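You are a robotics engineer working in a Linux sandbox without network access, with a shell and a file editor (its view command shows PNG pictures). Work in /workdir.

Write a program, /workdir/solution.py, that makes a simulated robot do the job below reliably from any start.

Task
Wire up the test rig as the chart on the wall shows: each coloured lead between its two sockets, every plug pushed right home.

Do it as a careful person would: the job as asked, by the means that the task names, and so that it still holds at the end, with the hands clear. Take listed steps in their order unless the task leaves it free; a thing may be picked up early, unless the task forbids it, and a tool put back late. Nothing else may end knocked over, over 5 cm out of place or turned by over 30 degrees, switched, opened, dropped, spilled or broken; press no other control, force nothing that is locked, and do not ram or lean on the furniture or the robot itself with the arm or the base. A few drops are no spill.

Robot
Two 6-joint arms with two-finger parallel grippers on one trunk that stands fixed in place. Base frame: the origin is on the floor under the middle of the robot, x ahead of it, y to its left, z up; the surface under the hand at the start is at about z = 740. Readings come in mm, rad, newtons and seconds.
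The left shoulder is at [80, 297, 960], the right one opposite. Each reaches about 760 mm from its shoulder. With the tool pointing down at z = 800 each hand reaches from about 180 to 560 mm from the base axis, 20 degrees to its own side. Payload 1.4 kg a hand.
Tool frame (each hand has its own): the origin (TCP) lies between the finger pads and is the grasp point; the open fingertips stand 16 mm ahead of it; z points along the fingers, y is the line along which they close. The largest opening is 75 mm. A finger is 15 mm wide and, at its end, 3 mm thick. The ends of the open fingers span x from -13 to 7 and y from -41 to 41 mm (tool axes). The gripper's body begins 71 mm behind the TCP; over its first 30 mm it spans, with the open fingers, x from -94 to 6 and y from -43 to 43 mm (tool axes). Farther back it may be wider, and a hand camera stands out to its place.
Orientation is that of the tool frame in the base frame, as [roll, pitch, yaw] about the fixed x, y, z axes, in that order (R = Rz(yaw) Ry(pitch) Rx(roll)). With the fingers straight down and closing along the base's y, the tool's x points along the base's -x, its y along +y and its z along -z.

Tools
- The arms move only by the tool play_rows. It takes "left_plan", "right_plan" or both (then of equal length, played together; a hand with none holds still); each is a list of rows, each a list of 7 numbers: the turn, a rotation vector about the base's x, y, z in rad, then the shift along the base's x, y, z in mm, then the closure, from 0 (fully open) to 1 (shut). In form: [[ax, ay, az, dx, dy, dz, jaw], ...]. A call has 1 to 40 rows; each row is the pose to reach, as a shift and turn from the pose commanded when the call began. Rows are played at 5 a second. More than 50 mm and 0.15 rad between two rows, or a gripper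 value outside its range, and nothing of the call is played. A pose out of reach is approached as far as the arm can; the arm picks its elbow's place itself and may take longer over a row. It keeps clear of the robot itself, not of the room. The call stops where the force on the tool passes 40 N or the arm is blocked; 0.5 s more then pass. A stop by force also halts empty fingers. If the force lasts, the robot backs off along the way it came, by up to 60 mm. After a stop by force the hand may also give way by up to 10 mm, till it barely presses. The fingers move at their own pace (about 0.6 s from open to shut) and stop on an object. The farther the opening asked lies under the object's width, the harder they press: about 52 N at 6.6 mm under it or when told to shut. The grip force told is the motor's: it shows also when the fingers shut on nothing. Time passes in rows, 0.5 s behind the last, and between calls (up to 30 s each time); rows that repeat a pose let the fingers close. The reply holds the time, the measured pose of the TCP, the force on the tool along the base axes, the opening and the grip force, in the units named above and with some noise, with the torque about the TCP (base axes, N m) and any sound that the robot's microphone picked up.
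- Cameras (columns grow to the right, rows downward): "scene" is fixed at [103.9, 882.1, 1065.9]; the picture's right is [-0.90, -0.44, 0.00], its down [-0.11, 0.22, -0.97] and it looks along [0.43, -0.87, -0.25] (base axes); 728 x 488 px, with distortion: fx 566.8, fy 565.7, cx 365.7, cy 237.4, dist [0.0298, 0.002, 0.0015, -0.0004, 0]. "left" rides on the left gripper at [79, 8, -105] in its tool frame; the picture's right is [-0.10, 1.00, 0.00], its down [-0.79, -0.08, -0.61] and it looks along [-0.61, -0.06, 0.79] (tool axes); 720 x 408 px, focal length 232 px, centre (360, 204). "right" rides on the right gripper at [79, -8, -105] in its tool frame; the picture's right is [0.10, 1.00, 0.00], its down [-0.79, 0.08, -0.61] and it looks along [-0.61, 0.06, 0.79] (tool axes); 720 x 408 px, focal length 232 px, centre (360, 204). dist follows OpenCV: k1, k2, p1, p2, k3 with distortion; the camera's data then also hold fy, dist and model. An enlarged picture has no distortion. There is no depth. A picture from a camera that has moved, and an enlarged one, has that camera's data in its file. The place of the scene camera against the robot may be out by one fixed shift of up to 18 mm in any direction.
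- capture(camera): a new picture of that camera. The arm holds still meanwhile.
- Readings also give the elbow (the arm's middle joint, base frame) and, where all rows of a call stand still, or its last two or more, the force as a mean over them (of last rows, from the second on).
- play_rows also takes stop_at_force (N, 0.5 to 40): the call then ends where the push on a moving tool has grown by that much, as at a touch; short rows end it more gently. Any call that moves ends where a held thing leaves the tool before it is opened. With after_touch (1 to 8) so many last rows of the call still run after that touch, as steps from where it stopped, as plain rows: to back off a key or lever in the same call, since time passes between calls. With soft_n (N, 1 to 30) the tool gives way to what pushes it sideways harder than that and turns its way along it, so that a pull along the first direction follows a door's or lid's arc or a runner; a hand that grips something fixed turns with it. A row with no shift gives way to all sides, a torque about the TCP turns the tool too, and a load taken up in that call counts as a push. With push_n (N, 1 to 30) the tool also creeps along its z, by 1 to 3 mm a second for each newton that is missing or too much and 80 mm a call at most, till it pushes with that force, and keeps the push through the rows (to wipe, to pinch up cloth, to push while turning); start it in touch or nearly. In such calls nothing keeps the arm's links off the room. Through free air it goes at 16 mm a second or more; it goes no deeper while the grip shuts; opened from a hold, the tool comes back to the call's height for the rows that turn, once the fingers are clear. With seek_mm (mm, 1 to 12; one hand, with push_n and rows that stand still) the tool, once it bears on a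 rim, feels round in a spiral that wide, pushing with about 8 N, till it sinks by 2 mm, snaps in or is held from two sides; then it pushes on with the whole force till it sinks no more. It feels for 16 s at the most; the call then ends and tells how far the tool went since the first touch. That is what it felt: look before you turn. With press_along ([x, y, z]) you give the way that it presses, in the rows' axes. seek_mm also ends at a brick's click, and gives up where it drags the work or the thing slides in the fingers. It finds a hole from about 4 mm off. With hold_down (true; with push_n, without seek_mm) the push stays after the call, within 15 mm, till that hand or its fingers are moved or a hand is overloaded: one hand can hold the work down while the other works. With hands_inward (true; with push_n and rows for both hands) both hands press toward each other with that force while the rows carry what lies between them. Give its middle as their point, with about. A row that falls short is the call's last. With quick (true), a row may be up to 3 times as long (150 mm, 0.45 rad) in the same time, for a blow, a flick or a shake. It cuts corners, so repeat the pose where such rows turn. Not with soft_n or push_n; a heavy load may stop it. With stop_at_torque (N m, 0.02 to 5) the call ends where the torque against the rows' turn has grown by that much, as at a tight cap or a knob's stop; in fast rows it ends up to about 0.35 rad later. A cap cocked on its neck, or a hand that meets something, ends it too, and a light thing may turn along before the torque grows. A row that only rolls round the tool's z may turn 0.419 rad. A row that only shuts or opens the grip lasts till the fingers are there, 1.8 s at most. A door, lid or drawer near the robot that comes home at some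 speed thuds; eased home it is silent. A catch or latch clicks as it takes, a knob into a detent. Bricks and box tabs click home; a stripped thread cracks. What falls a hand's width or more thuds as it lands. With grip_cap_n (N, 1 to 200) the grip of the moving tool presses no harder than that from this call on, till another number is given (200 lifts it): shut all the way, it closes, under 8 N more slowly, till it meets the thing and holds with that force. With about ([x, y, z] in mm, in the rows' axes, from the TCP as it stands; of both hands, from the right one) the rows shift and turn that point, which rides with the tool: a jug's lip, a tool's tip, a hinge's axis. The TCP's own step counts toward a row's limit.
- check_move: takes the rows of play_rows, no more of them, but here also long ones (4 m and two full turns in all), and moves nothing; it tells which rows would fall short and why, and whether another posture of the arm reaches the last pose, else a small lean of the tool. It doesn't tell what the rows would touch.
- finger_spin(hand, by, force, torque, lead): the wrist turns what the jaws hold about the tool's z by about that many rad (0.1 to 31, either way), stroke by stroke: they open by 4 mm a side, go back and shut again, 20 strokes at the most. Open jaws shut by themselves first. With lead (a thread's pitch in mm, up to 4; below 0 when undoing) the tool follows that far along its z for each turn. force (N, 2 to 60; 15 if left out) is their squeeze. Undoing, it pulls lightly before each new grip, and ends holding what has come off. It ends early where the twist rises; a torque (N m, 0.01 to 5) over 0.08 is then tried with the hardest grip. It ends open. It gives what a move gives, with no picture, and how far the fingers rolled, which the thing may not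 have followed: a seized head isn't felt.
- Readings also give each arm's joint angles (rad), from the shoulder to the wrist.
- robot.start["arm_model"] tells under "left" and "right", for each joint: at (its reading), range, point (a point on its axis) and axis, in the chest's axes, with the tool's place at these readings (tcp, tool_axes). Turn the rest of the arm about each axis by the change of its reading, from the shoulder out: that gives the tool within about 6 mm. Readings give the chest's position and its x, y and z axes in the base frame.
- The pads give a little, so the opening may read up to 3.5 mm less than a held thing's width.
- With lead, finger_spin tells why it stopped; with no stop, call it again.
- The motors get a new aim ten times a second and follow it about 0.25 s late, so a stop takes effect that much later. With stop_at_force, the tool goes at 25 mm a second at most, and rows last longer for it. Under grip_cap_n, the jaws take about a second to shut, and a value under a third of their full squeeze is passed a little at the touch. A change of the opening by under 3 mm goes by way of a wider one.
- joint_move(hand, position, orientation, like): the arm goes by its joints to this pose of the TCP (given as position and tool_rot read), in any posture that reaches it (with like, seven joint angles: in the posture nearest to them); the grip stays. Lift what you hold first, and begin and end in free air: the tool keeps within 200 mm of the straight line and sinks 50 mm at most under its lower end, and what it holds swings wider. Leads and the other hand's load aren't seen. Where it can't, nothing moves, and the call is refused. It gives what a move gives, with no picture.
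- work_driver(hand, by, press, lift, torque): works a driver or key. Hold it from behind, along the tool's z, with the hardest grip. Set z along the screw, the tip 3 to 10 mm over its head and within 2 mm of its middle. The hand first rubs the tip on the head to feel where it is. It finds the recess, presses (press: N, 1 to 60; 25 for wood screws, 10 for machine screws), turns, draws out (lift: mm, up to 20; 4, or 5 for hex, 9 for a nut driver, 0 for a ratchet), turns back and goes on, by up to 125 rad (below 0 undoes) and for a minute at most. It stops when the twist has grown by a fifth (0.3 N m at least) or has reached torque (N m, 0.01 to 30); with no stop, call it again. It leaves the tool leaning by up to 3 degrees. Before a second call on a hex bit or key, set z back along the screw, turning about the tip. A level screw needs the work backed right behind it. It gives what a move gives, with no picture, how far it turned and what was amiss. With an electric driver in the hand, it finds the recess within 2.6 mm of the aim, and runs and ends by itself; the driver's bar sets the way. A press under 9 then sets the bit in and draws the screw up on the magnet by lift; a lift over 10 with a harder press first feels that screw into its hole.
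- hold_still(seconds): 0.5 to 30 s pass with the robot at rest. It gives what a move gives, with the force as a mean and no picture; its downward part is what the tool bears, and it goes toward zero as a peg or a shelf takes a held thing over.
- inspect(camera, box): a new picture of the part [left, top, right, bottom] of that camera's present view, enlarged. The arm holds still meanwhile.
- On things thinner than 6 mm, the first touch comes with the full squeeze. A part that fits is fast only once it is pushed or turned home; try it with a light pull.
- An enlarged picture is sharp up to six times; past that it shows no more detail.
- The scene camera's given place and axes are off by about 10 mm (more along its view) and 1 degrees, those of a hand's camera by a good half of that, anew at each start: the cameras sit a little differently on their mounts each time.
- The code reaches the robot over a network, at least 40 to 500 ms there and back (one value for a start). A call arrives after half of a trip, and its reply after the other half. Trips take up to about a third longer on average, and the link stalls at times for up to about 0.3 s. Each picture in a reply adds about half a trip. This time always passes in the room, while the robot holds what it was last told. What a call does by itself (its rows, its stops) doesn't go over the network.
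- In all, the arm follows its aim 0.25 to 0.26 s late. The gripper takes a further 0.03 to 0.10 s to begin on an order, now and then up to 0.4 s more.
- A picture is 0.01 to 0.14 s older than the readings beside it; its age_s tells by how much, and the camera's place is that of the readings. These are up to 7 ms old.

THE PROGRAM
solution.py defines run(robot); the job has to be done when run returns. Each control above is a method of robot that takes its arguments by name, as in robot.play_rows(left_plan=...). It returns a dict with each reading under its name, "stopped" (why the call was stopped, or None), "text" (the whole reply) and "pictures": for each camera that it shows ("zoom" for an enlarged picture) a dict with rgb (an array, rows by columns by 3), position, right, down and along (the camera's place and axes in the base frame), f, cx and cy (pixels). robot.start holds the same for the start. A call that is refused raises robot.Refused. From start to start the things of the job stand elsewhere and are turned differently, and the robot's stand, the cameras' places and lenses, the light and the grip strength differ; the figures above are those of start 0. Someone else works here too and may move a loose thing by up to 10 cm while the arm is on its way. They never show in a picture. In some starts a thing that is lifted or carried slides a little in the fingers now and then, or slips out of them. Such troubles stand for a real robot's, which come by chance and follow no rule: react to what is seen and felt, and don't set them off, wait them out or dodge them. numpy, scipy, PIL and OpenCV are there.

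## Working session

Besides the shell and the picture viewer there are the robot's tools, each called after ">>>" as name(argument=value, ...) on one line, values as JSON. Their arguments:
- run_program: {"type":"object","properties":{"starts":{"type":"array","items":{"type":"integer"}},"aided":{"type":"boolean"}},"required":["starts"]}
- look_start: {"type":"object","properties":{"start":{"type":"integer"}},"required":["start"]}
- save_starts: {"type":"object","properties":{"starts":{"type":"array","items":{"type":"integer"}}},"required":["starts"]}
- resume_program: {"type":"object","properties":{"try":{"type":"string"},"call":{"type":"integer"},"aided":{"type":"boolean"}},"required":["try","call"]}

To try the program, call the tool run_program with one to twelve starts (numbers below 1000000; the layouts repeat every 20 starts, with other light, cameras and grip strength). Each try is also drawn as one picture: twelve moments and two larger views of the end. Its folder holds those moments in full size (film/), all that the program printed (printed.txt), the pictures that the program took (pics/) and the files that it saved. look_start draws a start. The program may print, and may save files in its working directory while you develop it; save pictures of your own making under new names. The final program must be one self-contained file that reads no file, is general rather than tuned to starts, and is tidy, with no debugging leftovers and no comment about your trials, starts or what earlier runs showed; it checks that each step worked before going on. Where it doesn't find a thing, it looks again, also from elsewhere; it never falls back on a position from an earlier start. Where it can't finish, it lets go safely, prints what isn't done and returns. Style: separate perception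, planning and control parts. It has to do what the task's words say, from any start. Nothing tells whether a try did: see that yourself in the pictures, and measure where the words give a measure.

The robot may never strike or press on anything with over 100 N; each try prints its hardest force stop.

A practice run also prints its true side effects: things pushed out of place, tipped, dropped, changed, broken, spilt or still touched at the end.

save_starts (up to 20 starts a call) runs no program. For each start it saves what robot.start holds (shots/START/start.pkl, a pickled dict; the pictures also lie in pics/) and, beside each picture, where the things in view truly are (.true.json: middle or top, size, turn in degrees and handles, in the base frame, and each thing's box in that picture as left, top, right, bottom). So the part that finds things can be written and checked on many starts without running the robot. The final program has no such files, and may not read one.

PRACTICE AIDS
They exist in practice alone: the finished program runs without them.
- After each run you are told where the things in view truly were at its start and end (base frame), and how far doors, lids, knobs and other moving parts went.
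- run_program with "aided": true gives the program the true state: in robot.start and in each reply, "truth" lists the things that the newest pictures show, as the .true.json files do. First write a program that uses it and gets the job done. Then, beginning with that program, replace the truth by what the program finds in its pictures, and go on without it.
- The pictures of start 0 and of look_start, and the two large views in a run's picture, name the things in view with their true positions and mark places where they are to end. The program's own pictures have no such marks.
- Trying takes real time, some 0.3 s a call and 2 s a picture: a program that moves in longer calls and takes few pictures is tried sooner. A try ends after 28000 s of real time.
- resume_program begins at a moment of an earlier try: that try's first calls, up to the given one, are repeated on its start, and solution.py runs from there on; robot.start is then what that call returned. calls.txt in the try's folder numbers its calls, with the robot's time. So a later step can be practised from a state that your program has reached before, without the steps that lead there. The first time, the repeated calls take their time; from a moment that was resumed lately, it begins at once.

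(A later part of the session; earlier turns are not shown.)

>>> run_program(starts=[40,43,46,49])

```text
start 40: the program ran to its end; ended at 1062 s after 689 calls; force stops 0; side effects: none; picture: runs/013_start40/film.png
truly, at the start (base frame, mm): green test lead middle [389.0, 486.0, 742.0]; green test plug middle [492.0, 441.0, 746.0], turned -125.0 degrees; green test plug middle [468.0, 406.0, 746.0], turned -125.0 degrees; red test lead middle [312.0, 343.0, 742.0]; red test plug middle [424.0, 336.0, 746.0], turned -104.0 degrees; red test plug middle [413.0, 295.0, 746.0], turned -104.0 degrees; white test lead middle [384.0, 242.0, 742.0]; white test plug middle [495.0, 261.0, 746.0], turned -91.0 degrees; white test plug middle [494.0, 219.0, 746.0], turned -91.0 degrees; black test lead middle [372.0, 113.0, 742.0]; black test plug middle [472.0, 161.0, 746.0], turned -72.0 degrees; black test plug middle [485.0, 121.0, 746.0], turned -72.0 degrees; orange test lead middle [302.0, 56.0, 742.0]; orange test plug middle [408.0, 92.0, 746.0], turned -77.0 degrees; orange test plug middle [413.0, 55.0, 746.0], turned -82.0 degrees; yellow test lead middle [330.0, -2.0, 742.0]
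truly, at the end (base frame, mm): green test lead middle [452.0, 140.0, 769.0]; green test plug middle [536.0, 42.0, 782.0], turned -90.0 degrees; green test plug middle [536.0, 238.0, 782.0], turned -90.0 degrees; red test lead middle [434.0, 380.0, 763.0]; red test plug middle [536.0, 460.0, 782.0], turned -90.0 degrees; red test plug middle [536.0, 302.0, 782.0], turned -90.0 degrees; white test lead middle [437.0, -101.0, 762.0]; white test plug middle [536.0, -146.0, 782.0], turned -90.0 degrees; white test plug middle [536.0, -52.0, 782.0], turned -90.0 degrees; black test lead middle [436.0, 380.0, 764.0]; black test plug middle [536.0, 334.0, 782.0], turned -90.0 degrees; black test plug middle [536.0, 428.0, 782.0], turned -90.0 degrees; orange test lead middle [452.0, 77.0, 768.0]; orange test plug middle [536.0, -20.0, 782.0], turned -90.0 degrees; orange test plug middle [536.0, 174.0, 782.0], turned -90.0 degrees; yellow test lead middle [444.0, 140.0, 762.0]
the picture does not show the bench
             ~~~~~~~^^
  File "/workdir/main.py", line 1710, in run
    self.park(self.busy)
    ~~~~~~~~~^^^^^^^^^^^
  File "/workdir/main.py", line 1415, in park
    arm.move(at_height(arm.tool, max(arm.tool[2, 3], 180)), rest)
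    ~~~~~~~~^^^^^^^^^^^^^^^^^^^^^^^^^^^^^^^^^^^^^^^^^^^^^^^^^^^^^
  File "/workdir/dev.py", line 23, in g
    if after: after(r,*a,**k)
              ~~~~~^^^^^^^^^^
  File "/workdir/dev.py", line 42, in moved
    if d.stack[-1]=='settle': d.res.append(round(float(np.abs(difference(g[-1],arm.tool)[:3]).max()),1))
       ~~~~~~~^^^^
IndexError: list index out of range

start 43: the program ran to its end; ended at 2216 s after 1181 calls; force stops 0; side effects: none; picture: runs/013_start43/film.png
truly, at the start (base frame, mm): green test lead middle [387.0, 285.0, 742.0]; green test plug middle [493.0, 320.0, 746.0], turned -82.0 degrees; green test plug middle [499.0, 278.0, 746.0], turned -82.0 degrees; red test lead middle [393.0, 220.0, 742.0]; red test plug middle [503.0, 238.0, 746.0], turned -92.0 degrees; red test plug middle [502.0, 196.0, 746.0], turned -92.0 degrees; white test lead middle [373.0, 106.0, 742.0]; white test plug middle [477.0, 147.0, 746.0], turned -80.0 degrees; white test plug middle [485.0, 105.0, 746.0], turned -80.0 degrees; black test lead middle [332.0, 48.0, 742.0]; black test plug middle [442.0, 69.0, 746.0], turned -90.0 degrees; black test plug middle [442.0, 27.0, 746.0], turned -90.0 degrees; orange test lead middle [330.0, -22.0, 742.0]; orange test plug middle [442.0, -31.0, 746.0], turned -105.0 degrees; orange test plug middle [430.0, -71.0, 746.0], turned -105.0 degrees; yellow test lead middle [345.0, -134.0, 742.0]
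truly, at the end (base frame, mm): green test lead middle [455.0, 40.0, 765.0]; green test plug middle [536.0, -58.0, 782.0], turned -90.0 degrees; green test plug middle [536.0, 138.0, 782.0], turned -90.0 degrees; red test lead middle [434.0, 282.0, 762.0]; red test plug middle [536.0, 360.0, 782.0], turned -89.0 degrees; red test plug middle [536.0, 202.0, 782.0], turned -91.0 degrees; white test lead middle [437.0, -198.0, 764.0]; white test plug middle [536.0, -246.0, 782.0], turned -90.0 degrees; white test plug middle [536.0, -152.0, 782.0], turned -90.0 degrees; black test lead middle [436.0, 281.0, 765.0]; black test plug middle [536.0, 234.0, 782.0], turned -90.0 degrees; black test plug middle [536.0, 328.0, 782.0], turned -90.0 degrees; orange test lead middle [440.0, -23.0, 762.0]; orange test plug middle [536.0, 74.0, 782.0], turned -90.0 degrees; orange test plug middle [536.0, -120.0, 782.0], turned -90.0 degrees; yellow test lead middle [441.0, 40.0, 768.0]
the fingers do not get round the green plug
the picture does not show the bench
the picture does not show the bench
the picture does not show the bench
the picture does not show the bench
the picture does not show the bench
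the picture does not show the bench
the picture does not show the bench
the picture does not show the bench
the picture does not show the bench
the picture does not show the bench
the picture does not show the bench
the picture does not show the bench
the picture does not show the bench
the picture does not show the bench
the picture does not show the bench
the picture does not show the bench
the picture does not show the bench
the picture does not show the bench
the picture does not show the bench
the picture does not show the bench
the picture does not show the bench
the picture does not show the bench
the picture does not show the bench
the picture does not show the bench
the picture does not show the bench
the picture does not show the bench
the picture does not show the bench
the picture does not show the bench
the picture does not show the bench
the picture does not show the bench
the picture does not show the bench
the picture does not show the bench
the picture does not show the bench
the picture does not show the bench
the picture does not show the bench
the picture does not show the bench
             ~~~~~~~^^
  File "/workdir/main.py", line 1710, in run
    self.park(self.busy)
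    ~~~~~~~~~^^^^^^^^^^^
  File "/workdir/main.py", line 1415, in park
    arm.move(at_height(arm.tool, max(arm.tool[2, 3], 180)), rest)
    ~~~~~~~~^^^^^^^^^^^^^^^^^^^^^^^^^^^^^^^^^^^^^^^^^^^^^^^^^^^^^
  File "/workdir/dev.py", line 23, in g
    if after: after(r,*a,**k)
              ~~~~~^^^^^^^^^^
  File "/workdir/dev.py", line 42, in moved
    if d.stack[-1]=='settle': d.res.append(round(float(np.abs(difference(g[-1],arm.tool)[:3]).max()),1))
       ~~~~~~~^^^^
IndexError: list index out of range

start 46: the program ran to its end; ended at 1291 s after 690 calls; force stops 0; side effects: none; picture: runs/013_start46/film.png
truly, at the start (base frame, mm): green test lead middle [368.0, 435.0, 742.0]; green test plug middle [478.0, 458.0, 746.0], turned -89.0 degrees; green test plug middle [479.0, 416.0, 746.0], turned -89.0 degrees; red test lead middle [378.0, 348.0, 742.0]; red test plug middle [487.0, 373.0, 746.0], turned -88.0 degrees; red test plug middle [489.0, 331.0, 746.0], turned -88.0 degrees; white test lead middle [362.0, 254.0, 742.0]; white test plug middle [474.0, 254.0, 746.0], turned -101.0 degrees; white test plug middle [467.0, 213.0, 746.0], turned -101.0 degrees; black test lead middle [392.0, 163.0, 743.0]; black test plug middle [503.0, 165.0, 746.0], turned -100.0 degrees; black test plug middle [495.0, 124.0, 746.0], turned -100.0 degrees; orange test lead middle [270.0, 142.0, 742.0]; orange test plug middle [382.0, 145.0, 746.0], turned -100.0 degrees; orange test plug middle [375.0, 103.0, 746.0], turned -100.0 degrees; yellow test lead middle [364.0, 7.0, 742.0]
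truly, at the end (base frame, mm): green test lead middle [451.0, 141.0, 767.0]; green test plug middle [536.0, 42.0, 782.0], turned -91.0 degrees; green test plug middle [536.0, 238.0, 782.0], turned -90.0 degrees; red test lead middle [434.0, 381.0, 763.0]; red test plug middle [536.0, 460.0, 782.0], turned -90.0 degrees; red test plug middle [536.0, 302.0, 782.0], turned -90.0 degrees; white test lead middle [437.0, -100.0, 762.0]; white test plug middle [536.0, -146.0, 782.0], turned -91.0 degrees; white test plug middle [536.0, -52.0, 782.0], turned -90.0 degrees; black test lead middle [440.0, 381.0, 764.0]; black test plug middle [536.0, 334.0, 782.0], turned -90.0 degrees; black test plug middle [535.0, 428.0, 782.0], turned -89.0 degrees; orange test lead middle [452.0, 77.0, 768.0]; orange test plug middle [536.0, -20.0, 782.0], turned -90.0 degrees; orange test plug middle [536.0, 174.0, 782.0], turned -90.0 degrees; yellow test lead middle [449.0, 141.0, 765.0]
             ~~~~~~~^^
  File "/workdir/main.py", line 1710, in run
    self.park(self.busy)
    ~~~~~~~~~^^^^^^^^^^^
  File "/workdir/main.py", line 1415, in park
    arm.move(at_height(arm.tool, max(arm.tool[2, 3], 180)), rest)
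    ~~~~~~~~^^^^^^^^^^^^^^^^^^^^^^^^^^^^^^^^^^^^^^^^^^^^^^^^^^^^^
  File "/workdir/dev.py", line 23, in g
    if after: after(r,*a,**k)
              ~~~~~^^^^^^^^^^
  File "/workdir/dev.py", line 42, in moved
    if d.stack[-1]=='settle': d.res.append(round(float(np.abs(difference(g[-1],arm.tool)[:3]).max()),1))
       ~~~~~~~^^^^
IndexError: list index out of range

start 49: the program ran to its end; ended at 2574 s after 1260 calls; force stops 1, the hardest at 40 N; side effects: none; picture: runs/013_start49/film.png
truly, at the start (base frame, mm): green test lead middle [293.0, 388.0, 742.0]; green test plug middle [405.0, 385.0, 746.0], turned -102.0 degrees; green test plug middle [396.0, 344.0, 746.0], turned -102.0 degrees; red test lead middle [280.0, 259.0, 742.0]; red test plug middle [384.0, 301.0, 746.0], turned -78.0 degrees; red test plug middle [392.0, 260.0, 746.0], turned -78.0 degrees; white test lead middle [294.0, 173.0, 742.0]; white test plug middle [398.0, 215.0, 746.0], turned -79.0 degrees; white test plug middle [406.0, 174.0, 746.0], turned -79.0 degrees; black test lead middle [340.0, 113.0, 742.0]; black test plug middle [451.0, 117.0, 746.0], turned -99.0 degrees; black test plug middle [445.0, 75.0, 746.0], turned -99.0 degrees; orange test lead middle [264.0, -13.0, 742.0]; orange test plug middle [359.0, 38.0, 746.0], turned -79.0 degrees; orange test plug middle [378.0, 2.0, 746.0], turned -75.0 degrees; yellow test lead middle [252.0, -61.0, 744.0]
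truly, at the end (base frame, mm): green test lead middle [406.0, 91.0, 766.0]; green test plug middle [486.0, -8.0, 782.0], turned -91.0 degrees; green test plug middle [486.0, 188.0, 782.0], turned -89.0 degrees; red test lead middle [397.0, 335.0, 760.0]; red test plug middle [486.0, 410.0, 782.0], turned -90.0 degrees; red test plug middle [485.0, 252.0, 782.0], turned -90.0 degrees; white test lead middle [387.0, -148.0, 762.0]; white test plug middle [485.0, -196.0, 782.0], turned -90.0 degrees; white test plug middle [486.0, -102.0, 782.0], turned -90.0 degrees; black test lead middle [386.0, 330.0, 767.0]; black test plug middle [486.0, 284.0, 782.0], turned -90.0 degrees; black test plug middle [485.0, 378.0, 782.0], turned -90.0 degrees; orange test lead middle [389.0, 27.0, 762.0]; orange test plug middle [485.0, 124.0, 782.0], turned -89.0 degrees; orange test plug middle [486.0, -70.0, 782.0], turned -90.0 degrees; yellow test lead middle [393.0, 91.0, 767.0]
the right arm was stopped on its way
the green plug does not find DRIVER M2
the fingers do not get round the green plug
the fingers do not get round the green plug
the fingers do not get round the green plug
the fingers shut to 0.0 mm on the green plug
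the fingers do not get round the green plug
the fingers do not get round the green plug
the fingers do not get round the yellow plug
the yellow plug does not find DRIVER M1
the picture does not show the bench
the picture does not show the bench
the picture does not show the bench
the picture does not show the bench
the picture does not show the bench
the picture does not show the bench
the picture does not show the bench
the picture does not show the bench
the picture does not show the bench
the picture does not show the bench
the picture does not show the bench
the picture does not show the bench
the picture does not show the bench
the picture does not show the bench
the picture does not show the bench
the picture does not show the bench
the picture does not show the bench
the picture does not show the bench
the picture does not show the bench
the picture does not show the bench
the picture does not show the bench
the picture does not show the bench
the picture does not show the bench
the picture does not show the bench
the picture does not show the bench
the picture does not show the bench
the picture does not show the bench
the picture does not show the bench
the picture does not show the bench
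the picture does not show the bench
the picture does not show the bench
the picture does not show the bench
the picture does not show the bench
the picture does not show the bench
             ~~~~~~~^^
  File "/workdir/main.py", line 1710, in run
    self.park(self.busy)
    ~~~~~~~~~^^^^^^^^^^^
  File "/workdir/main.py", line 1415, in park
    arm.move(at_height(arm.tool, max(arm.tool[2, 3], 180)), rest)
    ~~~~~~~~^^^^^^^^^^^^^^^^^^^^^^^^^^^^^^^^^^^^^^^^^^^^^^^^^^^^^
  File "/workdir/dev.py", line 23, in g
    if after: after(r,*a,**k)
              ~~~~~^^^^^^^^^^
  File "/workdir/dev.py", line 42, in moved
    if d.stack[-1]=='settle': d.res.append(round(float(np.abs(difference(g[-1],arm.tool)[:3]).max()),1))
       ~~~~~~~^^^^
IndexError: list index out of range
```

```bash
cd /workdir; sed -i "s/if d.stack\[-1\]=='settle'/if d.stack[-1:]==['settle']/" dev.py; grep -v "^ \|Traceback" runs/013_start40/trace.txt | grep -v " push \|INSPECT" | cut -c1-200 | head -90; grep INSPECT runs/013_start40/trace.txt | awk '{printf "%s:%s/%s/%s  ",$4,$6,$8,$10}'
```

```text
28 48s RIG [548.3 227.5 736.7  -0.5] [548.4 236.  734.7   0. ]
31 59s PLAN 12.3 {'green': 270}red black {'orange': -430, 'white': 15}yellow orange blue white green {'gre': [204, 170], 'red': [58, 98], 'whi': [22, -22], 'bla': [-118, -78], 'ora': [-182, -148], 'ye
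42 77s   settle [2.8, 2.7, 1.6, 2.1]
45 81s PICK left green (-58 204 6.3) yaw -34 pitch 1 share 0.87 held [ 1.9 -0.2  0.1] w 10.8
49 90s  LAID (-100 288 6.0) yaw 0 pitch 0
62 108s PICK left green (-84 170 8.7) yaw -23 pitch 11 share 0.95 held [ 0.4 -0.8  0.3] w 10.8
66 116s  LAID (-100 252 6.0) yaw 0 pitch 0
78 131s   settle [1.9, 5.0, 0.5]
81 135s PICK left red (-135 58 7.7) yaw -15 pitch 7 share 0.96 held [-3.5  2.8 -1. ] w 10.8
84 138s  INSERT 4 roll -0 seen dz -0.7 pitch -2
88 143s   settle [1.2, 2.2, 1.5, 0.5]
95 158s STOP ['push_home', 'push'] stopped in row 10 (left hand): the arm was blocked; the commanded pose is now the measured one
96 161s STOP ['push_home', 'push'] stopped in row 9 (left hand): the arm was blocked; the commanded pose is now the measured one
100 167s EXAMINE none red (-124 98 6.0) yaw -15 pitch 0 ['(-72 144 6.0) yaw 38 pitch 0']
111 182s PICK left red (-74 142 6.3) yaw 35 pitch 1 share 0.81 held [ 0.1  0.5 -0. ] w 10.8
114 186s  INSERT 0 roll 0 seen dz -0.9 pitch -0
118 191s   settle [3.1, 3.9, 1.2, 2.3]
124 199s   settle [2.4, 1.8, 2.3, 0.8]
130 212s PLAN 10.5 {'yellow': -240, 'blue': -430}white black {'orange': 15}yellow orange green blue {'gre': [294, 252], 'whi': [-22, 20], 'bla': [-118, -78], 'ora': [-186, -148], 'yel': [-276, -230], 
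142 233s PICK right yellow (-109 -273 6.3) yaw -9 pitch -1 share 0.94 held [-0.3 -0.3  0.1] w 10.8
146 240s  LAID (-80 -258 6.0) yaw 0 pitch 0
159 257s PICK right blue (-97 -379 8.5) yaw -16 pitch 10 share 0.90 held [-0.5 -0.2 -0.2] w 10.8
163 265s  LAID (-100 -448 6.0) yaw 0 pitch 0
176 282s PICK right blue (-86 -348 6.2) yaw 16 pitch 1 share 0.95 held [-1.3  0.7 -0.4] w 10.8
180 290s  LAID (-100 -422 6.0) yaw 0 pitch 0
195 313s PICK left white (-58 -19 7.7) yaw -1 pitch -6 share 0.96 held [ 0.6 -1.   0.2] w 10.8
198 317s  INSERT 13 roll -0 seen dz -0.0 pitch 4
202 322s   settle [3.3, 1.2, 0.8, 0.6]
217 347s   settle [5.3, 3.0, 1.9, 1.2]
220 351s PICK left white (-65 -20 7.1) yaw 62 pitch -5 share 0.96 held [ 0.  -0.   0.1] w 10.8
223 355s  INSERT 15 roll -29 seen dz 0.6 pitch 1
227 361s   settle [2.7, 1.7, 3.7, 1.7]
233 370s   settle [13.3, 1.4, 1.8, 4.0]
239 378s   settle [2.0, 1.1, 2.8, 2.2]
245 387s   settle [2.0, 0.9, 0.9, 1.0]
251 395s   settle [0.9, 1.3, 2.0, 1.6]
263 420s PLAN 4.3 black {'orange': 15}yellow orange green blue {'gre': [294, 252], 'bla': [-78, -118], 'ora': [-182, -150], 'yel': [-258, -230], 'blu': [-452, -418]}
274 435s   settle [2.8, 2.5, 1.4, 1.0]
277 439s PICK left black (-78 -80 6.4) yaw 21 pitch -2 share 0.96 held [ 0.1 -0.7  0.3] w 10.8
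280 443s  INSERT 3 roll 0 seen dz -0.5 pitch 1
283 447s   settle [1.5, 1.3, 0.7]
299 473s PICK left black (-60 -103 7.9) yaw -50 pitch 8 share 0.89 held [ 0.8 -0.   0.3] w 10.8
302 477s  INSERT 1 roll -1 seen dz -0.6 pitch -0
306 482s   settle [3.1, 2.3, 1.4, 1.0]
312 491s   settle [2.6, 1.3, 1.2, 1.0]
316 504s STOP ['push_home', 'push'] stopped in row 9 (left hand): the arm was blocked; the commanded pose is now the measured one
326 517s PICK left black (-20 190 42.0) yaw 0 pitch 0 share 0.89 held [-1.5 -0.4  0.2] w 11.0
334 530s PLAN 4.1 {'orange': 15}yellow orange green blue {'gre': [254, 294], 'ora': [-182, -148], 'yel': [-232, -258], 'blu': [-416, -454]}
345 546s PICK left orange (-140 -148 7.9) yaw 13 pitch 8 share 0.96 held [-0.8  1.  -0.2] w 10.8
349 554s  LAID (-100 33 6.0) yaw 25 pitch 0
362 574s PICK left orange (-122 -178 6.4) yaw -47 pitch 2 share 0.98 held [-1.5  2.7 -0.3] w 10.8
366 583s  LAID (-100 -3 6.0) yaw 25 pitch 0
379 601s PICK left yellow (-101 -232 8.4) yaw -12 pitch 10 share 0.93 held [-1.   0.5 -0.3] w 10.8
382 604s  INSERT 10 roll -0 seen dz -7.5 pitch -7
386 610s   settle [3.9, 1.6, 2.0, 0.5]
394 626s   settle [2.9, 1.5, 0.8, 2.2]
414 660s PICK left yellow (-73 -257 6.5) yaw -36 pitch -2 share 0.95 held [ 2.  -0.1  0.4] w 10.8
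417 663s  INSERT 7 roll -0 seen dz 0.3 pitch 0
420 667s   settle [2.5, 1.5, 0.4]
426 680s PLAN 1.8 orange green blue {'gre': [294, 254], 'ora': [-6, 24], 'blu': [-420, -456]}
438 696s PICK left orange (-99 -7 7.3) yaw 24 pitch -5 share 0.99 held [-0.8  0.5  0.1] w 10.8
441 699s  INSERT 8 roll 0 seen dz -0.6 pitch 0
445 704s   settle [1.5, 0.8, 2.4, 2.6]
451 713s   settle [2.7, 2.5, 1.3, 1.9]
456 720s   settle [1.1, 1.8, 0.7]
469 740s   settle [1.4, 1.1, 2.3, 1.4]
475 749s   settle [1.5, 1.2, 1.4, 1.6]
484 762s   settle [2.0, 0.8, 0.4]
489 770s   settle [1.1, 0.9, 0.7]
505 798s PICK left orange (-98 28 6.2) yaw 43 pitch -1 share 0.99 held [ 0.4  0.3 -0.2] w 10.8
508 802s  INSERT 12 roll 1 seen dz 0.2 pitch -0
516 817s PLAN 1.7 green blue {'gre': [254, 294], 'blu': [-416, -454]}
527 832s   settle [1.8, 3.0, 1.7, 2.1]
530 836s PICK left green (-101 252 7.1) yaw 1 pitch -4 share 0.97 held [-4.3  0.5 -0.6] w 10.8
533 840s  INSERT 6 roll 1 seen dz -1.4 pitch -0
537 845s   settle [3.4, 0.9, 1.3, 0.9]
553 875s PICK left green (-94 271 7.0) yaw 63 pitch -4 share 1.00 held [-0.2 -0.3  0.3] w 10.8
556 880s  INSERT 11 roll 1 seen dz -0.4 pitch 0
560 884s   settle [2.0, 1.5, 1.0, 0.9]
566 897s PLAN 0.1 blue {'blu': [-420, -452]}
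578 916s PICK right blue (-102 -419 6.6) yaw 1 pitch -3 share 0.96 held [-0.5 -0.2  0.1] w 10.8
581 919s  INSERT 14 roll 0 seen dz 0.0 pitch 2
592 938s TROUBLE the picture does not show the bench
603 954s PICK right blue (-89 -453 6.1) yaw -40 pitch -0 share 0.97 held [-0.6  1.5 -0.1] w 10.8
606 958s  INSERT 9 roll 29 seen dz 0.1 pitch -1
610 963s   settle [4.2, 1.0, 1.9, 1.7]
616 971s   settle [7.2, 1.2, 2.1, 0.9]
626 986s   settle [1.4, 1.3, 2.0, 4.7]
659 1026s   settle [1.6, 2.0, 1.3]
662 1030s PICK left orange (-16 -64 42.0) yaw 0 pitch 0 share 0.97 held [-0.7 -0.5  0. ] w 10.8
1:6.5/-5/0.63  1:1.2/0/0.69  15:1.0/-30/0.81  14:0.8/0/0.91  13:0.5/0/0.86  12:0.8/0/0.92  11:1.0/0/0.95  10:0.5/-5/0.91  9:1.2/30/0.78  8:2.0/0/0.92  8:1.5/0/0.91  7:1.0/0/0.91  6:1.2/-5/0.92  4:0.8/0/0.91  3:0.8/0/0.87  1:1.5/0/0.68  0:0.8/0/0.94  
```

```bash
cd /workdir; sed -n '/^81 /,/^99 /p;/^302 /,/^333 /p;/^438 /,/^504 /p' runs/013_start40/trace.txt | grep "push\|INS" | cut -c1-150; echo; for s in 43 46 49; do echo == $s; grep "PLAN\|TROUBLE\|STOP\|SOUND\|FAILED\|EXAMINE" runs/013_start$s/trace.txt | grep -v "does not show" | sed 's/{.gre.: \[.*//; s/{.[a-z][a-z][a-z].: \[.*//' | cut -c1-130 | head -34;  grep INSPECT runs/013_start$s/trace.txt | awk '{printf "%s:%s/%s  ",$4,$6,$10}'; echo; done
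```

```text
84 138s  INSERT 4 roll -0 seen dz -0.7 pitch -2
89 146s  push 8 [-4.5 -0.1 -0.4] -> [ 1.9 -0.3 -1.8] w 10.8 
93 152s  push 8 [-4.3  0.1  2. ] -> [8.2 0.  4.2] w 10.8 
94 156s  push 18 [8.2 0.  4.2] -> [13.1 -0.   3.9] w 10.8 
95 158s STOP ['push_home', 'push'] stopped in row 10 (left hand): the arm was blocked; the commanded pose is now the measured one
95 158s  push 24 [13.1 -0.   3.9] -> [14.2  0.6  5.6] w 10.8 
96 161s STOP ['push_home', 'push'] stopped in row 9 (left hand): the arm was blocked; the commanded pose is now the measured one
96 161s  push 30 [14.2  0.6  5.6] -> [16.3  0.6  6.9] w 10.8 SNAP
114 186s  INSERT 0 roll 0 seen dz -0.9 pitch -0
119 194s  push 8 [-6.3  0.4 -2. ] -> [ 0.9 -0.8 -2.5] w 10.8 
125 202s  push 8 [-3.5  0.4  2.8] -> [ 7.1 -1.8  0.9] w 10.8 
126 206s  push 18 [ 7.1 -1.8  0.9] -> [14.1 -2.2  0.6] w 10.8 SNAP
198 317s  INSERT 13 roll -0 seen dz -0.0 pitch 4
203 325s  push 8 [-4.1  0.7  0.1] -> [ 7.7  1.  -0.4] w 10.8 
204 328s  push 18 [ 7.7  1.  -0.4] -> [13.6  0.8 -0.3] w 10.8 SNAP
223 355s  INSERT 15 roll -29 seen dz 0.6 pitch 1
228 364s  push 8 [-4.1  1.7 -1.8] -> [ 2.2 -0.1 -2. ] w 10.8 
234 373s  push 8 [-5.3  3.1 -2.6] -> [1.2 1.3 3. ] w 10.8 
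240 381s  push 8 [-2.1  4.   1.7] -> [1.6 2.7 0.7] w 10.8 
246 390s  push 8 [-3.9 -2.6  2.2] -> [-0.5 -2.1  2.2] w 10.8 
252 398s  push 8 [-5.7  0.  -3.3] -> [-0.3 -1.4  0.1] w 10.8 
255 404s  push 8 [-4.8  1.8  3.7] -> [-0.   0.2  4.7] w 10.8 
258 409s  push 8 [-4.1  0.3 -0.3] -> [6.5 1.3 0.8] w 10.8 
259 412s  push 18 [6.5 1.3 0.8] -> [13.1  2.   0.5] w 10.8 SNAP
280 443s  INSERT 3 roll 0 seen dz -0.5 pitch 1
284 449s  push 8 [-3.5 -0.7  0. ] -> [ 8.4 -1.2  0.1] w 10.8 
285 453s  push 18 [ 8.4 -1.2  0.1] -> [14.2 -1.2  0.1] w 10.8 SNAP
302 477s  INSERT 1 roll -1 seen dz -0.6 pitch -0
302 477s  INSERT 1 roll -1 seen dz -0.6 pitch -0
307 485s  push 8 [-3.8 -1.  -0.6] -> [ 0.3  0.4 -3.8] w 10.8 
307 485s  push 8 [-3.8 -1.  -0.6] -> [ 0.3  0.4 -3.8] w 10.8 
313 494s  push 8 [-4.1 -1.1  2.2] -> [ 6.4 -1.7  4.5] w 10.8 
313 494s  push 8 [-4.1 -1.1  2.2] -> [ 6.4 -1.7  4.5] w 10.8 
314 498s  push 18 [ 6.4 -1.7  4.5] -> [ 8.5 -1.7  4.3] w 10.8 
314 498s  push 18 [ 6.4 -1.7  4.5] -> [ 8.5 -1.7  4.3] w 10.8 
315 501s  push 24 [ 8.5 -1.7  4.3] -> [ 8.7 -1.5  4.1] w 10.8 
315 501s  push 24 [ 8.5 -1.7  4.3] -> [ 8.7 -1.5  4.1] w 10.8 
316 504s STOP ['push_home', 'push'] stopped in row 9 (left hand): the arm was blocked; the commanded pose is now the measured one
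316 504s STOP ['push_home', 'push'] stopped in row 9 (left hand): the arm was blocked; the commanded pose is now the measured one
316 504s  push 30 [ 8.7 -1.5  4.1] -> [10.8 -2.3  7. ] w 10.8 
316 504s  push 30 [ 8.7 -1.5  4.1] -> [10.8 -2.3  7. ] w 10.8 
321 509s INSPECT 1 gap 6.5 roll -5 q 0.63
321 509s INSPECT 1 gap 6.5 roll -5 q 0.63
327 521s  push 18 [6.5 0.1 0.7] -> [12.  -0.4  0.1] w 10.8 SNAP
327 521s  push 18 [6.5 0.1 0.7] -> [12.  -0.4  0.1] w 10.8 SNAP
332 526s INSPECT 1 gap 1.2 roll 0 q 0.69
332 526s INSPECT 1 gap 1.2 roll 0 q 0.69
382 604s  INSERT 10 roll -0 seen dz -7.5 pitch -7
382 604s  INSERT 10 roll -0 seen dz -7.5 pitch -7
387 613s  push 8 [-4.2 -0.2  0.4] -> [ 4.  -2.3 -0.5] w 10.8 
387 613s  push 8 [-4.2 -0.2  0.4] -> [ 4.  -2.3 -0.5] w 10.8 
388 617s  push 18 [ 4.  -2.3 -0.5] -> [ 4.5 -2.8 -4.7] w 10.8 
388 617s  push 18 [ 4.  -2.3 -0.5] -> [ 4.5 -2.8 -4.7] w 10.8 
389 620s  push 24 [ 4.5 -2.8 -4.7] -> [ 4.5 -3.4 -9.2] w 10.8 
389 620s  push 24 [ 4.5 -2.8 -4.7] -> [ 4.5 -3.4 -9.2] w 10.8 
395 629s  push 8 [-2.6 -2.   2.4] -> [ 1.5  2.1 -1.6] w 10.8 
395 629s  push 8 [-2.6 -2.   2.4] -> [ 1.5  2.1 -1.6] w 10.8 
399 637s  push 8 [-3.3  0.1  2.3] -> [7.8 1.6 0.3] w 10.8 
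399 637s  push 8 [-3.3  0.1  2.3] -> [7.8 1.6 0.3] w 10.8 
400 640s  push 18 [7.8 1.6 0.3] -> [14.5  2.  -0.1] w 10.8 SNAP
400 640s  push 18 [7.8 1.6 0.3] -> [14.5  2.  -0.1] w 10.8 SNAP
417 663s  INSERT 7 roll -0 seen dz 0.3 pitch 0
417 663s  INSERT 7 roll -0 seen dz 0.3 pitch 0
421 670s  push 8 [-3.9  0.2 -0.2] -> [ 7.4  0.9 -0.2] w 10.8 
421 670s  push 8 [-3.9  0.2 -0.2] -> [ 7.4  0.9 -0.2] w 10.8 
422 674s  push 18 [ 7.4  0.9 -0.2] -> [13.8  1.1 -0.3] w 10.8 SNAP
422 674s  push 18 [ 7.4  0.9 -0.2] -> [13.8  1.1 -0.3] w 10.8 SNAP
441 699s  INSERT 8 roll 0 seen dz -0.6 pitch 0
441 699s  INSERT 8 roll 0 seen dz -0.6 pitch 0
441 699s  INSERT 8 roll 0 seen dz -0.6 pitch 0
446 707s  push 8 [-1.3  0.6  2.3] -> [ 0.9  1.1 -3.3] w 10.8 
446 707s  push 8 [-1.3  0.6  2.3] -> [ 0.9  1.1 -3.3] w 10.8 
446 707s  push 8 [-1.3  0.6  2.3] -> [ 0.9  1.1 -3.3] w 10.8 
452 716s  push 8 [-2.  -0.7  3.3] -> [ 0.3  0.7 -2.3] w 10.8 
452 716s  push 8 [-2.  -0.7  3.3] -> [ 0.3  0.7 -2.3] w 10.8 
452 716s  push 8 [-2.  -0.7  3.3] -> [ 0.3  0.7 -2.3] w 10.8 
457 723s  push 8 [-3.3  2.2 -0. ] -> [ 0.6  2.1 -2.6] w 10.8 
457 723s  push 8 [-3.3  2.2 -0. ] -> [ 0.6  2.1 -2.6] w 10.8 
457 723s  push 8 [-3.3  2.2 -0. ] -> [ 0.6  2.1 -2.6] w 10.8 
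461 730s  push 8 [-3.7 -2.3  0.9] -> [-0.2 -2.7 -2. ] w 10.8 
461 730s  push 8 [-3.7 -2.3  0.9] -> [-0.2 -2.7 -2. ] w 10.8 
461 730s  push 8 [-3.7 -2.3  0.9] -> [-0.2 -2.7 -2. ] w 10.8 
464 735s  push 8 [-4.  -0.4 -2.4] -> [ 0.2 -1.6 -3.3] w 10.8 
464 735s  push 8 [-4.  -0.4 -2.4] -> [ 0.2 -1.6 -3.3] w 10.8 
464 735s  push 8 [-4.  -0.4 -2.4] -> [ 0.2 -1.6 -3.3] w 10.8 
470 743s  push 8 [-3.9 -1.5  4.7] -> [ 0.1 -0.6  2.3] w 10.8 
470 743s  push 8 [-3.9 -1.5  4.7] -> [ 0.1 -0.6  2.3] w 10.8 
470 743s  push 8 [-3.9 -1.5  4.7] -> [ 0.1 -0.6  2.3] w 10.8 
476 752s  push 8 [-3.3 -1.8  1.3] -> [-0.2  0.  -2. ] w 10.8 
476 752s  push 8 [-3.3 -1.8  1.3] -> [-0.2  0.  -2. ] w 10.8 
476 752s  push 8 [-3.3 -1.8  1.3] -> [-0.2  0.  -2. ] w 10.8 
480 758s  push 8 [-4.   1.7  3. ] -> [-0.   0.9  1.2] w 10.8 
480 758s  push 8 [-4.   1.7  3. ] -> [-0.   0.9  1.2] w 10.8 
480 758s  push 8 [-4.   1.7  3. ] -> [-0.   0.9  1.2] w 10.8 
485 765s  push 8 [-4.4 -1.9  3. ] -> [ 0.4 -0.5  1.6] w 10.8 
485 765s  push 8 [-4.4 -1.9  3. ] -> [ 0.4 -0.5  1.6] w 10.8 
485 765s  push 8 [-4.4 -1.9  3. ] -> [ 0.4 -0.5  1.6] w 10.8 
490 772s  push 8 [-4.3  1.3 -1.7] -> [ 6.6  2.7 -0.9] w 10.8 
490 772s  push 8 [-4.3  1.3 -1.7] -> [ 6.6  2.7 -0.9] w 10.8 
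490 772s  push 8 [-4.3  1.3 -1.7] -> [ 6.6  2.7 -0.9] w 10.8 
491 776s  push 18 [ 6.6  2.7 -0.9] -> [ 8.9  3.2 -1.3] w 10.8 
491 776s  push 18 [ 6.6  2.7 -0.9] -> [ 8.9  3.2 -1.3] w 10.8 
491 776s  push 18 [ 6.6  2.7 -0.9] -> [ 8.9  3.2 -1.3] w 10.8 
492 780s  push 24 [ 8.9  3.2 -1.3] -> [12.7  3.1 -1. ] w 10.8 SNAP
492 780s  push 24 [ 8.9  3.2 -1.3] -> [12.7  3.1 -1. ] w 10.8 SNAP
492 780s  push 24 [ 8.9  3.2 -1.3] -> [12.7  3.1 -1. ] w 10.8 SNAP
508 802s  INSERT 12 roll 1 seen dz 0.2 pitch -0
508 802s  INSERT 12 roll 1 seen dz 0.2 pitch -0
508 802s  INSERT 12 roll 1 seen dz 0.2 pitch -0
511 808s  push 8 [-4.  -0.6  0.1] -> [8.4 1.9 0.1] w 10.8 
511 808s  push 8 [-4.  -0.6  0.1] -> [8.4 1.9 0.1] w 10.8 
511 808s  push 8 [-4.  -0.6  0.1] -> [8.4 1.9 0.1] w 10.8 
512 811s  push 18 [8.4 1.9 0.1] -> [14.3  2.1  0.3] w 10.8 SNAP
512 811s  push 18 [8.4 1.9 0.1] -> [14.3  2.1  0.3] w 10.8 SNAP
512 811s  push 18 [8.4 1.9 0.1] -> [14.3  2.1  0.3] w 10.8 SNAP
533 840s  INSERT 6 roll 1 seen dz -1.4 pitch -0
533 840s  INSERT 6 roll 1 seen dz -1.4 pitch -0
533 840s  INSERT 6 roll 1 seen dz -1.4 pitch -0
538 848s  push 8 [-3.5 -0.7  1. ] -> [ 7.4 -0.6 -0.8] w 10.8 
538 848s  push 8 [-3.5 -0.7  1. ] -> [ 7.4 -0.6 -0.8] w 10.8 
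538 848s  push 8 [-3.5 -0.7  1. ] -> [ 7.4 -0.6 -0.8] w 10.8 
539 852s  push 18 [ 7.4 -0.6 -0.8] -> [10.7 -0.5 -1.1] w 10.8 
539 852s  push 18 [ 7.4 -0.6 -0.8] -> [10.7 -0.5 -1.1] w 10.8 
539 852s  push 18 [ 7.4 -0.6 -0.8] -> [10.7 -0.5 -1.1] w 10.8 
540 855s  push 24 [10.7 -0.5 -1.1] -> [14.3 -0.5 -0.8] w 10.8 SNAP
540 855s  push 24 [10.7 -0.5 -1.1] -> [14.3 -0.5 -0.8] w 10.8 SNAP
540 855s  push 24 [10.7 -0.5 -1.1] -> [14.3 -0.5 -0.8] w 10.8 SNAP
556 880s  INSERT 11 roll 1 seen dz -0.4 pitch 0
556 880s  INSERT 11 roll 1 seen dz -0.4 pitch 0
556 880s  INSERT 11 roll 1 seen dz -0.4 pitch 0
561 887s  push 8 [-3.6  0.8  0.8] -> [ 8.5  0.6 -0.7] w 10.8 
561 887s  push 8 [-3.6  0.8  0.8] -> [ 8.5  0.6 -0.7] w 10.8 
561 887s  push 8 [-3.6  0.8  0.8] -> [ 8.5  0.6 -0.7] w 10.8 
562 890s  push 18 [ 8.5  0.6 -0.7] -> [15.   1.2 -0.5] w 10.8 SNAP
562 890s  push 18 [ 8.5  0.6 -0.7] -> [15.   1.2 -0.5] w 10.8 SNAP
562 890s  push 18 [ 8.5  0.6 -0.7] -> [15.   1.2 -0.5] w 10.8 SNAP
581 919s  INSERT 14 roll 0 seen dz 0.0 pitch 2
581 919s  INSERT 14 roll 0 seen dz 0.0 pitch 2
581 919s  INSERT 14 roll 0 seen dz 0.0 pitch 2
583 924s  push 8 [-4.  -0.2  0.2] -> [ 9.1 -1.8 -0.4] w 10.8 
583 924s  push 8 [-4.  -0.2  0.2] -> [ 9.1 -1.8 -0.4] w 10.8 
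583 924s  push 8 [-4.  -0.2  0.2] -> [ 9.1 -1.8 -0.4] w 10.8 
584 928s  push 18 [ 9.1 -1.8 -0.4] -> [15.4 -2.3 -0.3] w 10.8 SNAP
584 928s  push 18 [ 9.1 -1.8 -0.4] -> [15.4 -2.3 -0.3] w 10.8 SNAP
584 928s  push 18 [ 9.1 -1.8 -0.4] -> [15.4 -2.3 -0.3] w 10.8 SNAP
606 958s  INSERT 9 roll 29 seen dz 0.1 pitch -1
606 958s  INSERT 9 roll 29 seen dz 0.1 pitch -1
606 958s  INSERT 9 roll 29 seen dz 0.1 pitch -1
611 966s  push 8 [-4.3 -1.  -1.9] -> [3.1 1.5 0.2] w 10.8 
611 966s  push 8 [-4.3 -1.  -1.9] -> [3.1 1.5 0.2] w 10.8 
611 966s  push 8 [-4.3 -1.  -1.9] -> [3.1 1.5 0.2] w 10.8 
617 974s  push 8 [-3.4 -2.2  1.8] -> [1.4 0.9 2.6] w 10.8 
617 974s  push 8 [-3.4 -2.2  1.8] -> [1.4 0.9 2.6] w 10.8 
617 974s  push 8 [-3.4 -2.2  1.8] -> [1.4 0.9 2.6] w 10.8 
621 980s  push 8 [-4.4  0.8  1.5] -> [ 1.   2.9 -0.5] w 10.8 
621 980s  push 8 [-4.4  0.8  1.5] -> [ 1.   2.9 -0.5] w 10.8 
621 980s  push 8 [-4.4  0.8  1.5] -> [ 1.   2.9 -0.5] w 10.8 
627 989s  push 8 [-2.5  0.7  4.4] -> [ 7.4 -1.6  0.1] w 10.8 
627 989s  push 8 [-2.5  0.7  4.4] -> [ 7.4 -1.6  0.1] w 10.8 
627 989s  push 8 [-2.5  0.7  4.4] -> [ 7.4 -1.6  0.1] w 10.8 
628 992s  push 18 [ 7.4 -1.6  0.1] -> [13.2 -1.6  0.3] w 10.8 SNAP
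628 992s  push 18 [ 7.4 -1.6  0.1] -> [13.2 -1.6  0.3] w 10.8 SNAP
628 992s  push 18 [ 7.4 -1.6  0.1] -> [13.2 -1.6  0.3] w 10.8 SNAP
633 998s INSPECT 15 gap 1.0 roll -30 q 0.81
633 998s INSPECT 15 gap 1.0 roll -30 q 0.81
633 998s INSPECT 15 gap 1.0 roll -30 q 0.81
636 1000s INSPECT 14 gap 0.8 roll 0 q 0.91
636 1000s INSPECT 14 gap 0.8 roll 0 q 0.91
636 1000s INSPECT 14 gap 0.8 roll 0 q 0.91
639 1003s INSPECT 13 gap 0.5 roll 0 q 0.86
639 1003s INSPECT 13 gap 0.5 roll 0 q 0.86
639 1003s INSPECT 13 gap 0.5 roll 0 q 0.86
642 1005s INSPECT 12 gap 0.8 roll 0 q 0.92
642 1005s INSPECT 12 gap 0.8 roll 0 q 0.92
642 1005s INSPECT 12 gap 0.8 roll 0 q 0.92
645 1006s INSPECT 11 gap 1.0 roll 0 q 0.95
645 1006s INSPECT 11 gap 1.0 roll 0 q 0.95
645 1006s INSPECT 11 gap 1.0 roll 0 q 0.95
649 1015s INSPECT 10 gap 0.5 roll -5 q 0.91
649 1015s INSPECT 10 gap 0.5 roll -5 q 0.91
649 1015s INSPECT 10 gap 0.5 roll -5 q 0.91
652 1018s INSPECT 9 gap 1.2 roll 30 q 0.78
652 1018s INSPECT 9 gap 1.2 roll 30 q 0.78
652 1018s INSPECT 9 gap 1.2 roll 30 q 0.78
655 1020s INSPECT 8 gap 2.0 roll 0 q 0.92
655 1020s INSPECT 8 gap 2.0 roll 0 q 0.92
655 1020s INSPECT 8 gap 2.0 roll 0 q 0.92
663 1034s  push 18 [11.1 -1.   0.7] -> [12.1  0.   0.1] w 10.8 
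663 1034s  push 18 [11.1 -1.   0.7] -> [12.1  0.   0.1] w 10.8 
663 1034s  push 18 [11.1 -1.   0.7] -> [12.1  0.   0.1] w 10.8 
664 1037s  push 24 [12.1  0.   0.1] -> [12.1 -0.5  0.3] w 10.8 
664 1037s  push 24 [12.1  0.   0.1] -> [12.1 -0.5  0.3] w 10.8 
664 1037s  push 24 [12.1  0.   0.1] -> [12.1 -0.5  0.3] w 10.8 
665 1040s STOP ['push_home', 'push'] stopped in row 10 (left hand): the arm was blocked; the commanded pose is now the measured one
665 1040s STOP ['push_home', 'push'] stopped in row 10 (left hand): the arm was blocked; the commanded pose is now the measured one
665 1040s STOP ['push_home', 'push'] stopped in row 10 (left hand): the arm was blocked; the commanded pose is now the measured one
665 1040s  push 30 [12.1 -0.5  0.3] -> [13.6  0.8  1.9] w 10.8 
665 1040s  push 30 [12.1 -0.5  0.3] -> [13.6  0.8  1.9] w 10.8 
665 1040s  push 30 [12.1 -0.5  0.3] -> [13.6  0.8  1.9] w 10.8 
670 1045s INSPECT 8 gap 1.5 roll 0 q 0.91
670 1045s INSPECT 8 gap 1.5 roll 0 q 0.91
670 1045s INSPECT 8 gap 1.5 roll 0 q 0.91
673 1047s INSPECT 7 gap 1.0 roll 0 q 0.91
673 1047s INSPECT 7 gap 1.0 roll 0 q 0.91
673 1047s INSPECT 7 gap 1.0 roll 0 q 0.91
676 1049s INSPECT 6 gap 1.2 roll -5 q 0.92
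676 1049s INSPECT 6 gap 1.2 roll -5 q 0.92
676 1049s INSPECT 6 gap 1.2 roll -5 q 0.92
679 1052s INSPECT 4 gap 0.8 roll 0 q 0.91
679 1052s INSPECT 4 gap 0.8 roll 0 q 0.91
679 1052s INSPECT 4 gap 0.8 roll 0 q 0.91
682 1054s INSPECT 3 gap 0.8 roll 0 q 0.87
682 1054s INSPECT 3 gap 0.8 roll 0 q 0.87
682 1054s INSPECT 3 gap 0.8 roll 0 q 0.87
685 1056s INSPECT 1 gap 1.5 roll 0 q 0.68
685 1056s INSPECT 1 gap 1.5 roll 0 q 0.68
685 1056s INSPECT 1 gap 1.5 roll 0 q 0.68
688 1058s INSPECT 0 gap 0.8 roll 0 q 0.94
688 1058s INSPECT 0 gap 0.8 roll 0 q 0.94
688 1058s INSPECT 0 gap 0.8 roll 0 q 0.94

== 43
30 67s PLAN 11.5 {'yellow': -430, 'blue': -500}white {'green': 0}red black orange green yellow blue 
147 300s PLAN 4.1 {'green': 10}red black orange green yellow blue 
364 732s STOP ['push_home', 'push'] stopped in row 9 (left hand): the arm was blocked; the commanded pose is now the measured one
382 763s PLAN 1.9 black orange yellow green blue 
456 907s STOP ['push_home', 'push'] stopped in row 9 (left hand): the arm was blocked; the commanded pose is now the measured one
516 1022s PLAN 1.8 orange green yellow blue 
628 1241s PLAN 1.8 green yellow blue 
641 1268s TROUBLE the fingers do not get round the green plug
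747 1461s PLAN 1.7 yellow blue 
847 1660s PLAN 0.1 blue 
959 1847s PLAN 0.1 blue 
1071 2033s PLAN 0.1 blue 
0:6.8/0.95  0:1.2/0.93  3:6.2/0.87  3:1.2/0.86  15:0.2/0.81  13:0.5/0.77  12:0.8/0.94  11:0.5/0.96  10:0.8/0.94  8:1.0/0.88  7:0.5/0.83  6:0.5/0.96  4:1.5/0.92  3:0.8/0.89  1:0.5/0.67  0:1.2/0.94  15:0.2/0.81  13:0.5/0.76  12:0.8/0.95  11:0.8/0.96  10:0.5/0.94  8:1.2/0.88  7:0.2/0.85  6:0.5/0.96  4:1.2/0.92  3:1.0/0.88  1:0.5/0.67  0:1.2/0.95  15:0.5/0.81  13:0.5/0.78  12:0.2/0.95  11:0.5/0.96  10:0.5/0.94  8:1.2/0.88  7:0.5/0.84  6:0.5/0.96  4:1.5/0.92  3:0.8/0.88  1:0.5/0.66  0:1.2/0.94  
== 46
31 72s PLAN 12.3 {'green': 270}red {'yellow': -230, 'blue': -430}white black {'orange': 15}yellow orange green blue 
110 220s PLAN 10.3 {'yellow': -230, 'blue': -430}white black {'orange': 15}yellow orange green blue 
193 385s EXAMINE none white (-76 18 6.0) yaw -7 pitch 0 ['(-90 -46 6.0) yaw 75 pitch 0']
219 436s PLAN 4.2 black {'orange': 15}yellow orange blue green 
284 557s PLAN 4.0 {'orange': 15}yellow orange green blue 
403 776s PLAN 1.9 orange blue green 
466 896s PLAN 1.8 green blue 
512 983s PLAN 0.1 blue 
15:0.8/0.69  14:0.8/0.96  13:1.5/0.82  12:0.5/0.94  11:0.8/0.93  10:1.0/0.93  9:0.8/0.85  8:0.5/0.92  7:1.2/0.91  6:0.5/0.93  4:0.8/0.93  3:0.5/0.91  1:1.2/0.66  0:1.2/0.94  
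== 49
30 73s PLAN 12.2 {'yellow': -430, 'blue': -500}white {'green': 10}red black orange green yellow blue 
91 208s STOP ['pick', 'move'] stopped in row 5 (right hand): the force on the tool passed its limit at 40 N (the readings are from
91 208s TROUBLE the right arm was stopped on its way
215 476s STOP ['push_home', 'push'] stopped in row 12 (right hand): the arm was blocked; the commanded pose is now the measured on
216 479s STOP ['push_home', 'push'] stopped in row 9 (right hand): the arm was blocked; the commanded pose is now the measured one
221 491s PLAN 4.1 {'green': 15}red black orange blue yellow green 
323 703s PLAN 2.0 black orange green yellow blue 
396 856s PLAN 2.6 orange green blue yellow 
458 1004s PLAN 2.1 green yellow blue 
539 1170s STOP ['push_home', 'push'] stopped in row 9 (left hand): the arm was blocked; the commanded pose is now the measured one
545 1182s TROUBLE the green plug does not find DRIVER M2
577 1247s EXAMINE none green (-72 58 6.0) yaw 7 pitch 0 []
594 1281s TROUBLE the fingers do not get round the green plug
606 1306s TROUBLE the fingers do not get round the green plug
620 1333s TROUBLE the fingers do not get round the green plug
633 1359s TROUBLE the fingers shut to 0.0 mm on the green plug
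648 1387s TROUBLE the fingers do not get round the green plug
663 1416s TROUBLE the fingers do not get round the green plug
698 1491s PLAN 2.6 yellow blue 
711 1520s TROUBLE the fingers do not get round the yellow plug
821 1744s TROUBLE the yellow plug does not find DRIVER M1
859 1827s PLAN 0.1 blue 
940 1989s   locate FAILED ['examine', 'look']
946 2000s   locate FAILED ['examine', 'look']
952 2012s   locate FAILED ['examine', 'look']
958 2024s   locate FAILED ['examine', 'look']
964 2035s   locate FAILED ['examine', 'look']
970 2047s   locate FAILED ['examine', 'look']
976 2058s   locate FAILED ['examine', 'look']
982 2070s   locate FAILED ['examine', 'look']
988 2081s   locate FAILED ['examine', 'look']
1031 2151s PLAN 0.1 blue 
1037 2166s   locate FAILED ['examine', 'look']
1043 2178s   locate FAILED ['examine', 'look']
15:0.8/0.87  14:-1.0/0.94  13:0.5/0.87  12:-0.2/0.92  11:0.0/0.95  10:0.2/0.93  8:1.2/0.88  7:1.0/0.85  6:0.0/0.92  4:1.0/0.86  3:0.0/0.84  1:1.8/0.66  0:0.5/0.94  15:0.8/0.86  14:-0.8/0.95  13:0.5/0.86  12:0.0/0.92  11:0.0/0.96  10:0.0/0.92  8:1.2/0.88  7:1.0/0.85  6:0.0/0.92  4:1.0/0.87  3:0.2/0.82  1:1.8/0.66  0:0.5/0.93  15:0.8/0.87  14:-1.0/0.95  13:0.5/0.87  12:0.0/0.93  11:0.0/0.96  10:0.0/0.92  8:1.2/0.86  7:0.8/0.86  6:0.0/0.91  4:1.0/0.87  3:-0.2/0.82  1:1.8/0.65  0:0.5/0.93  
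```

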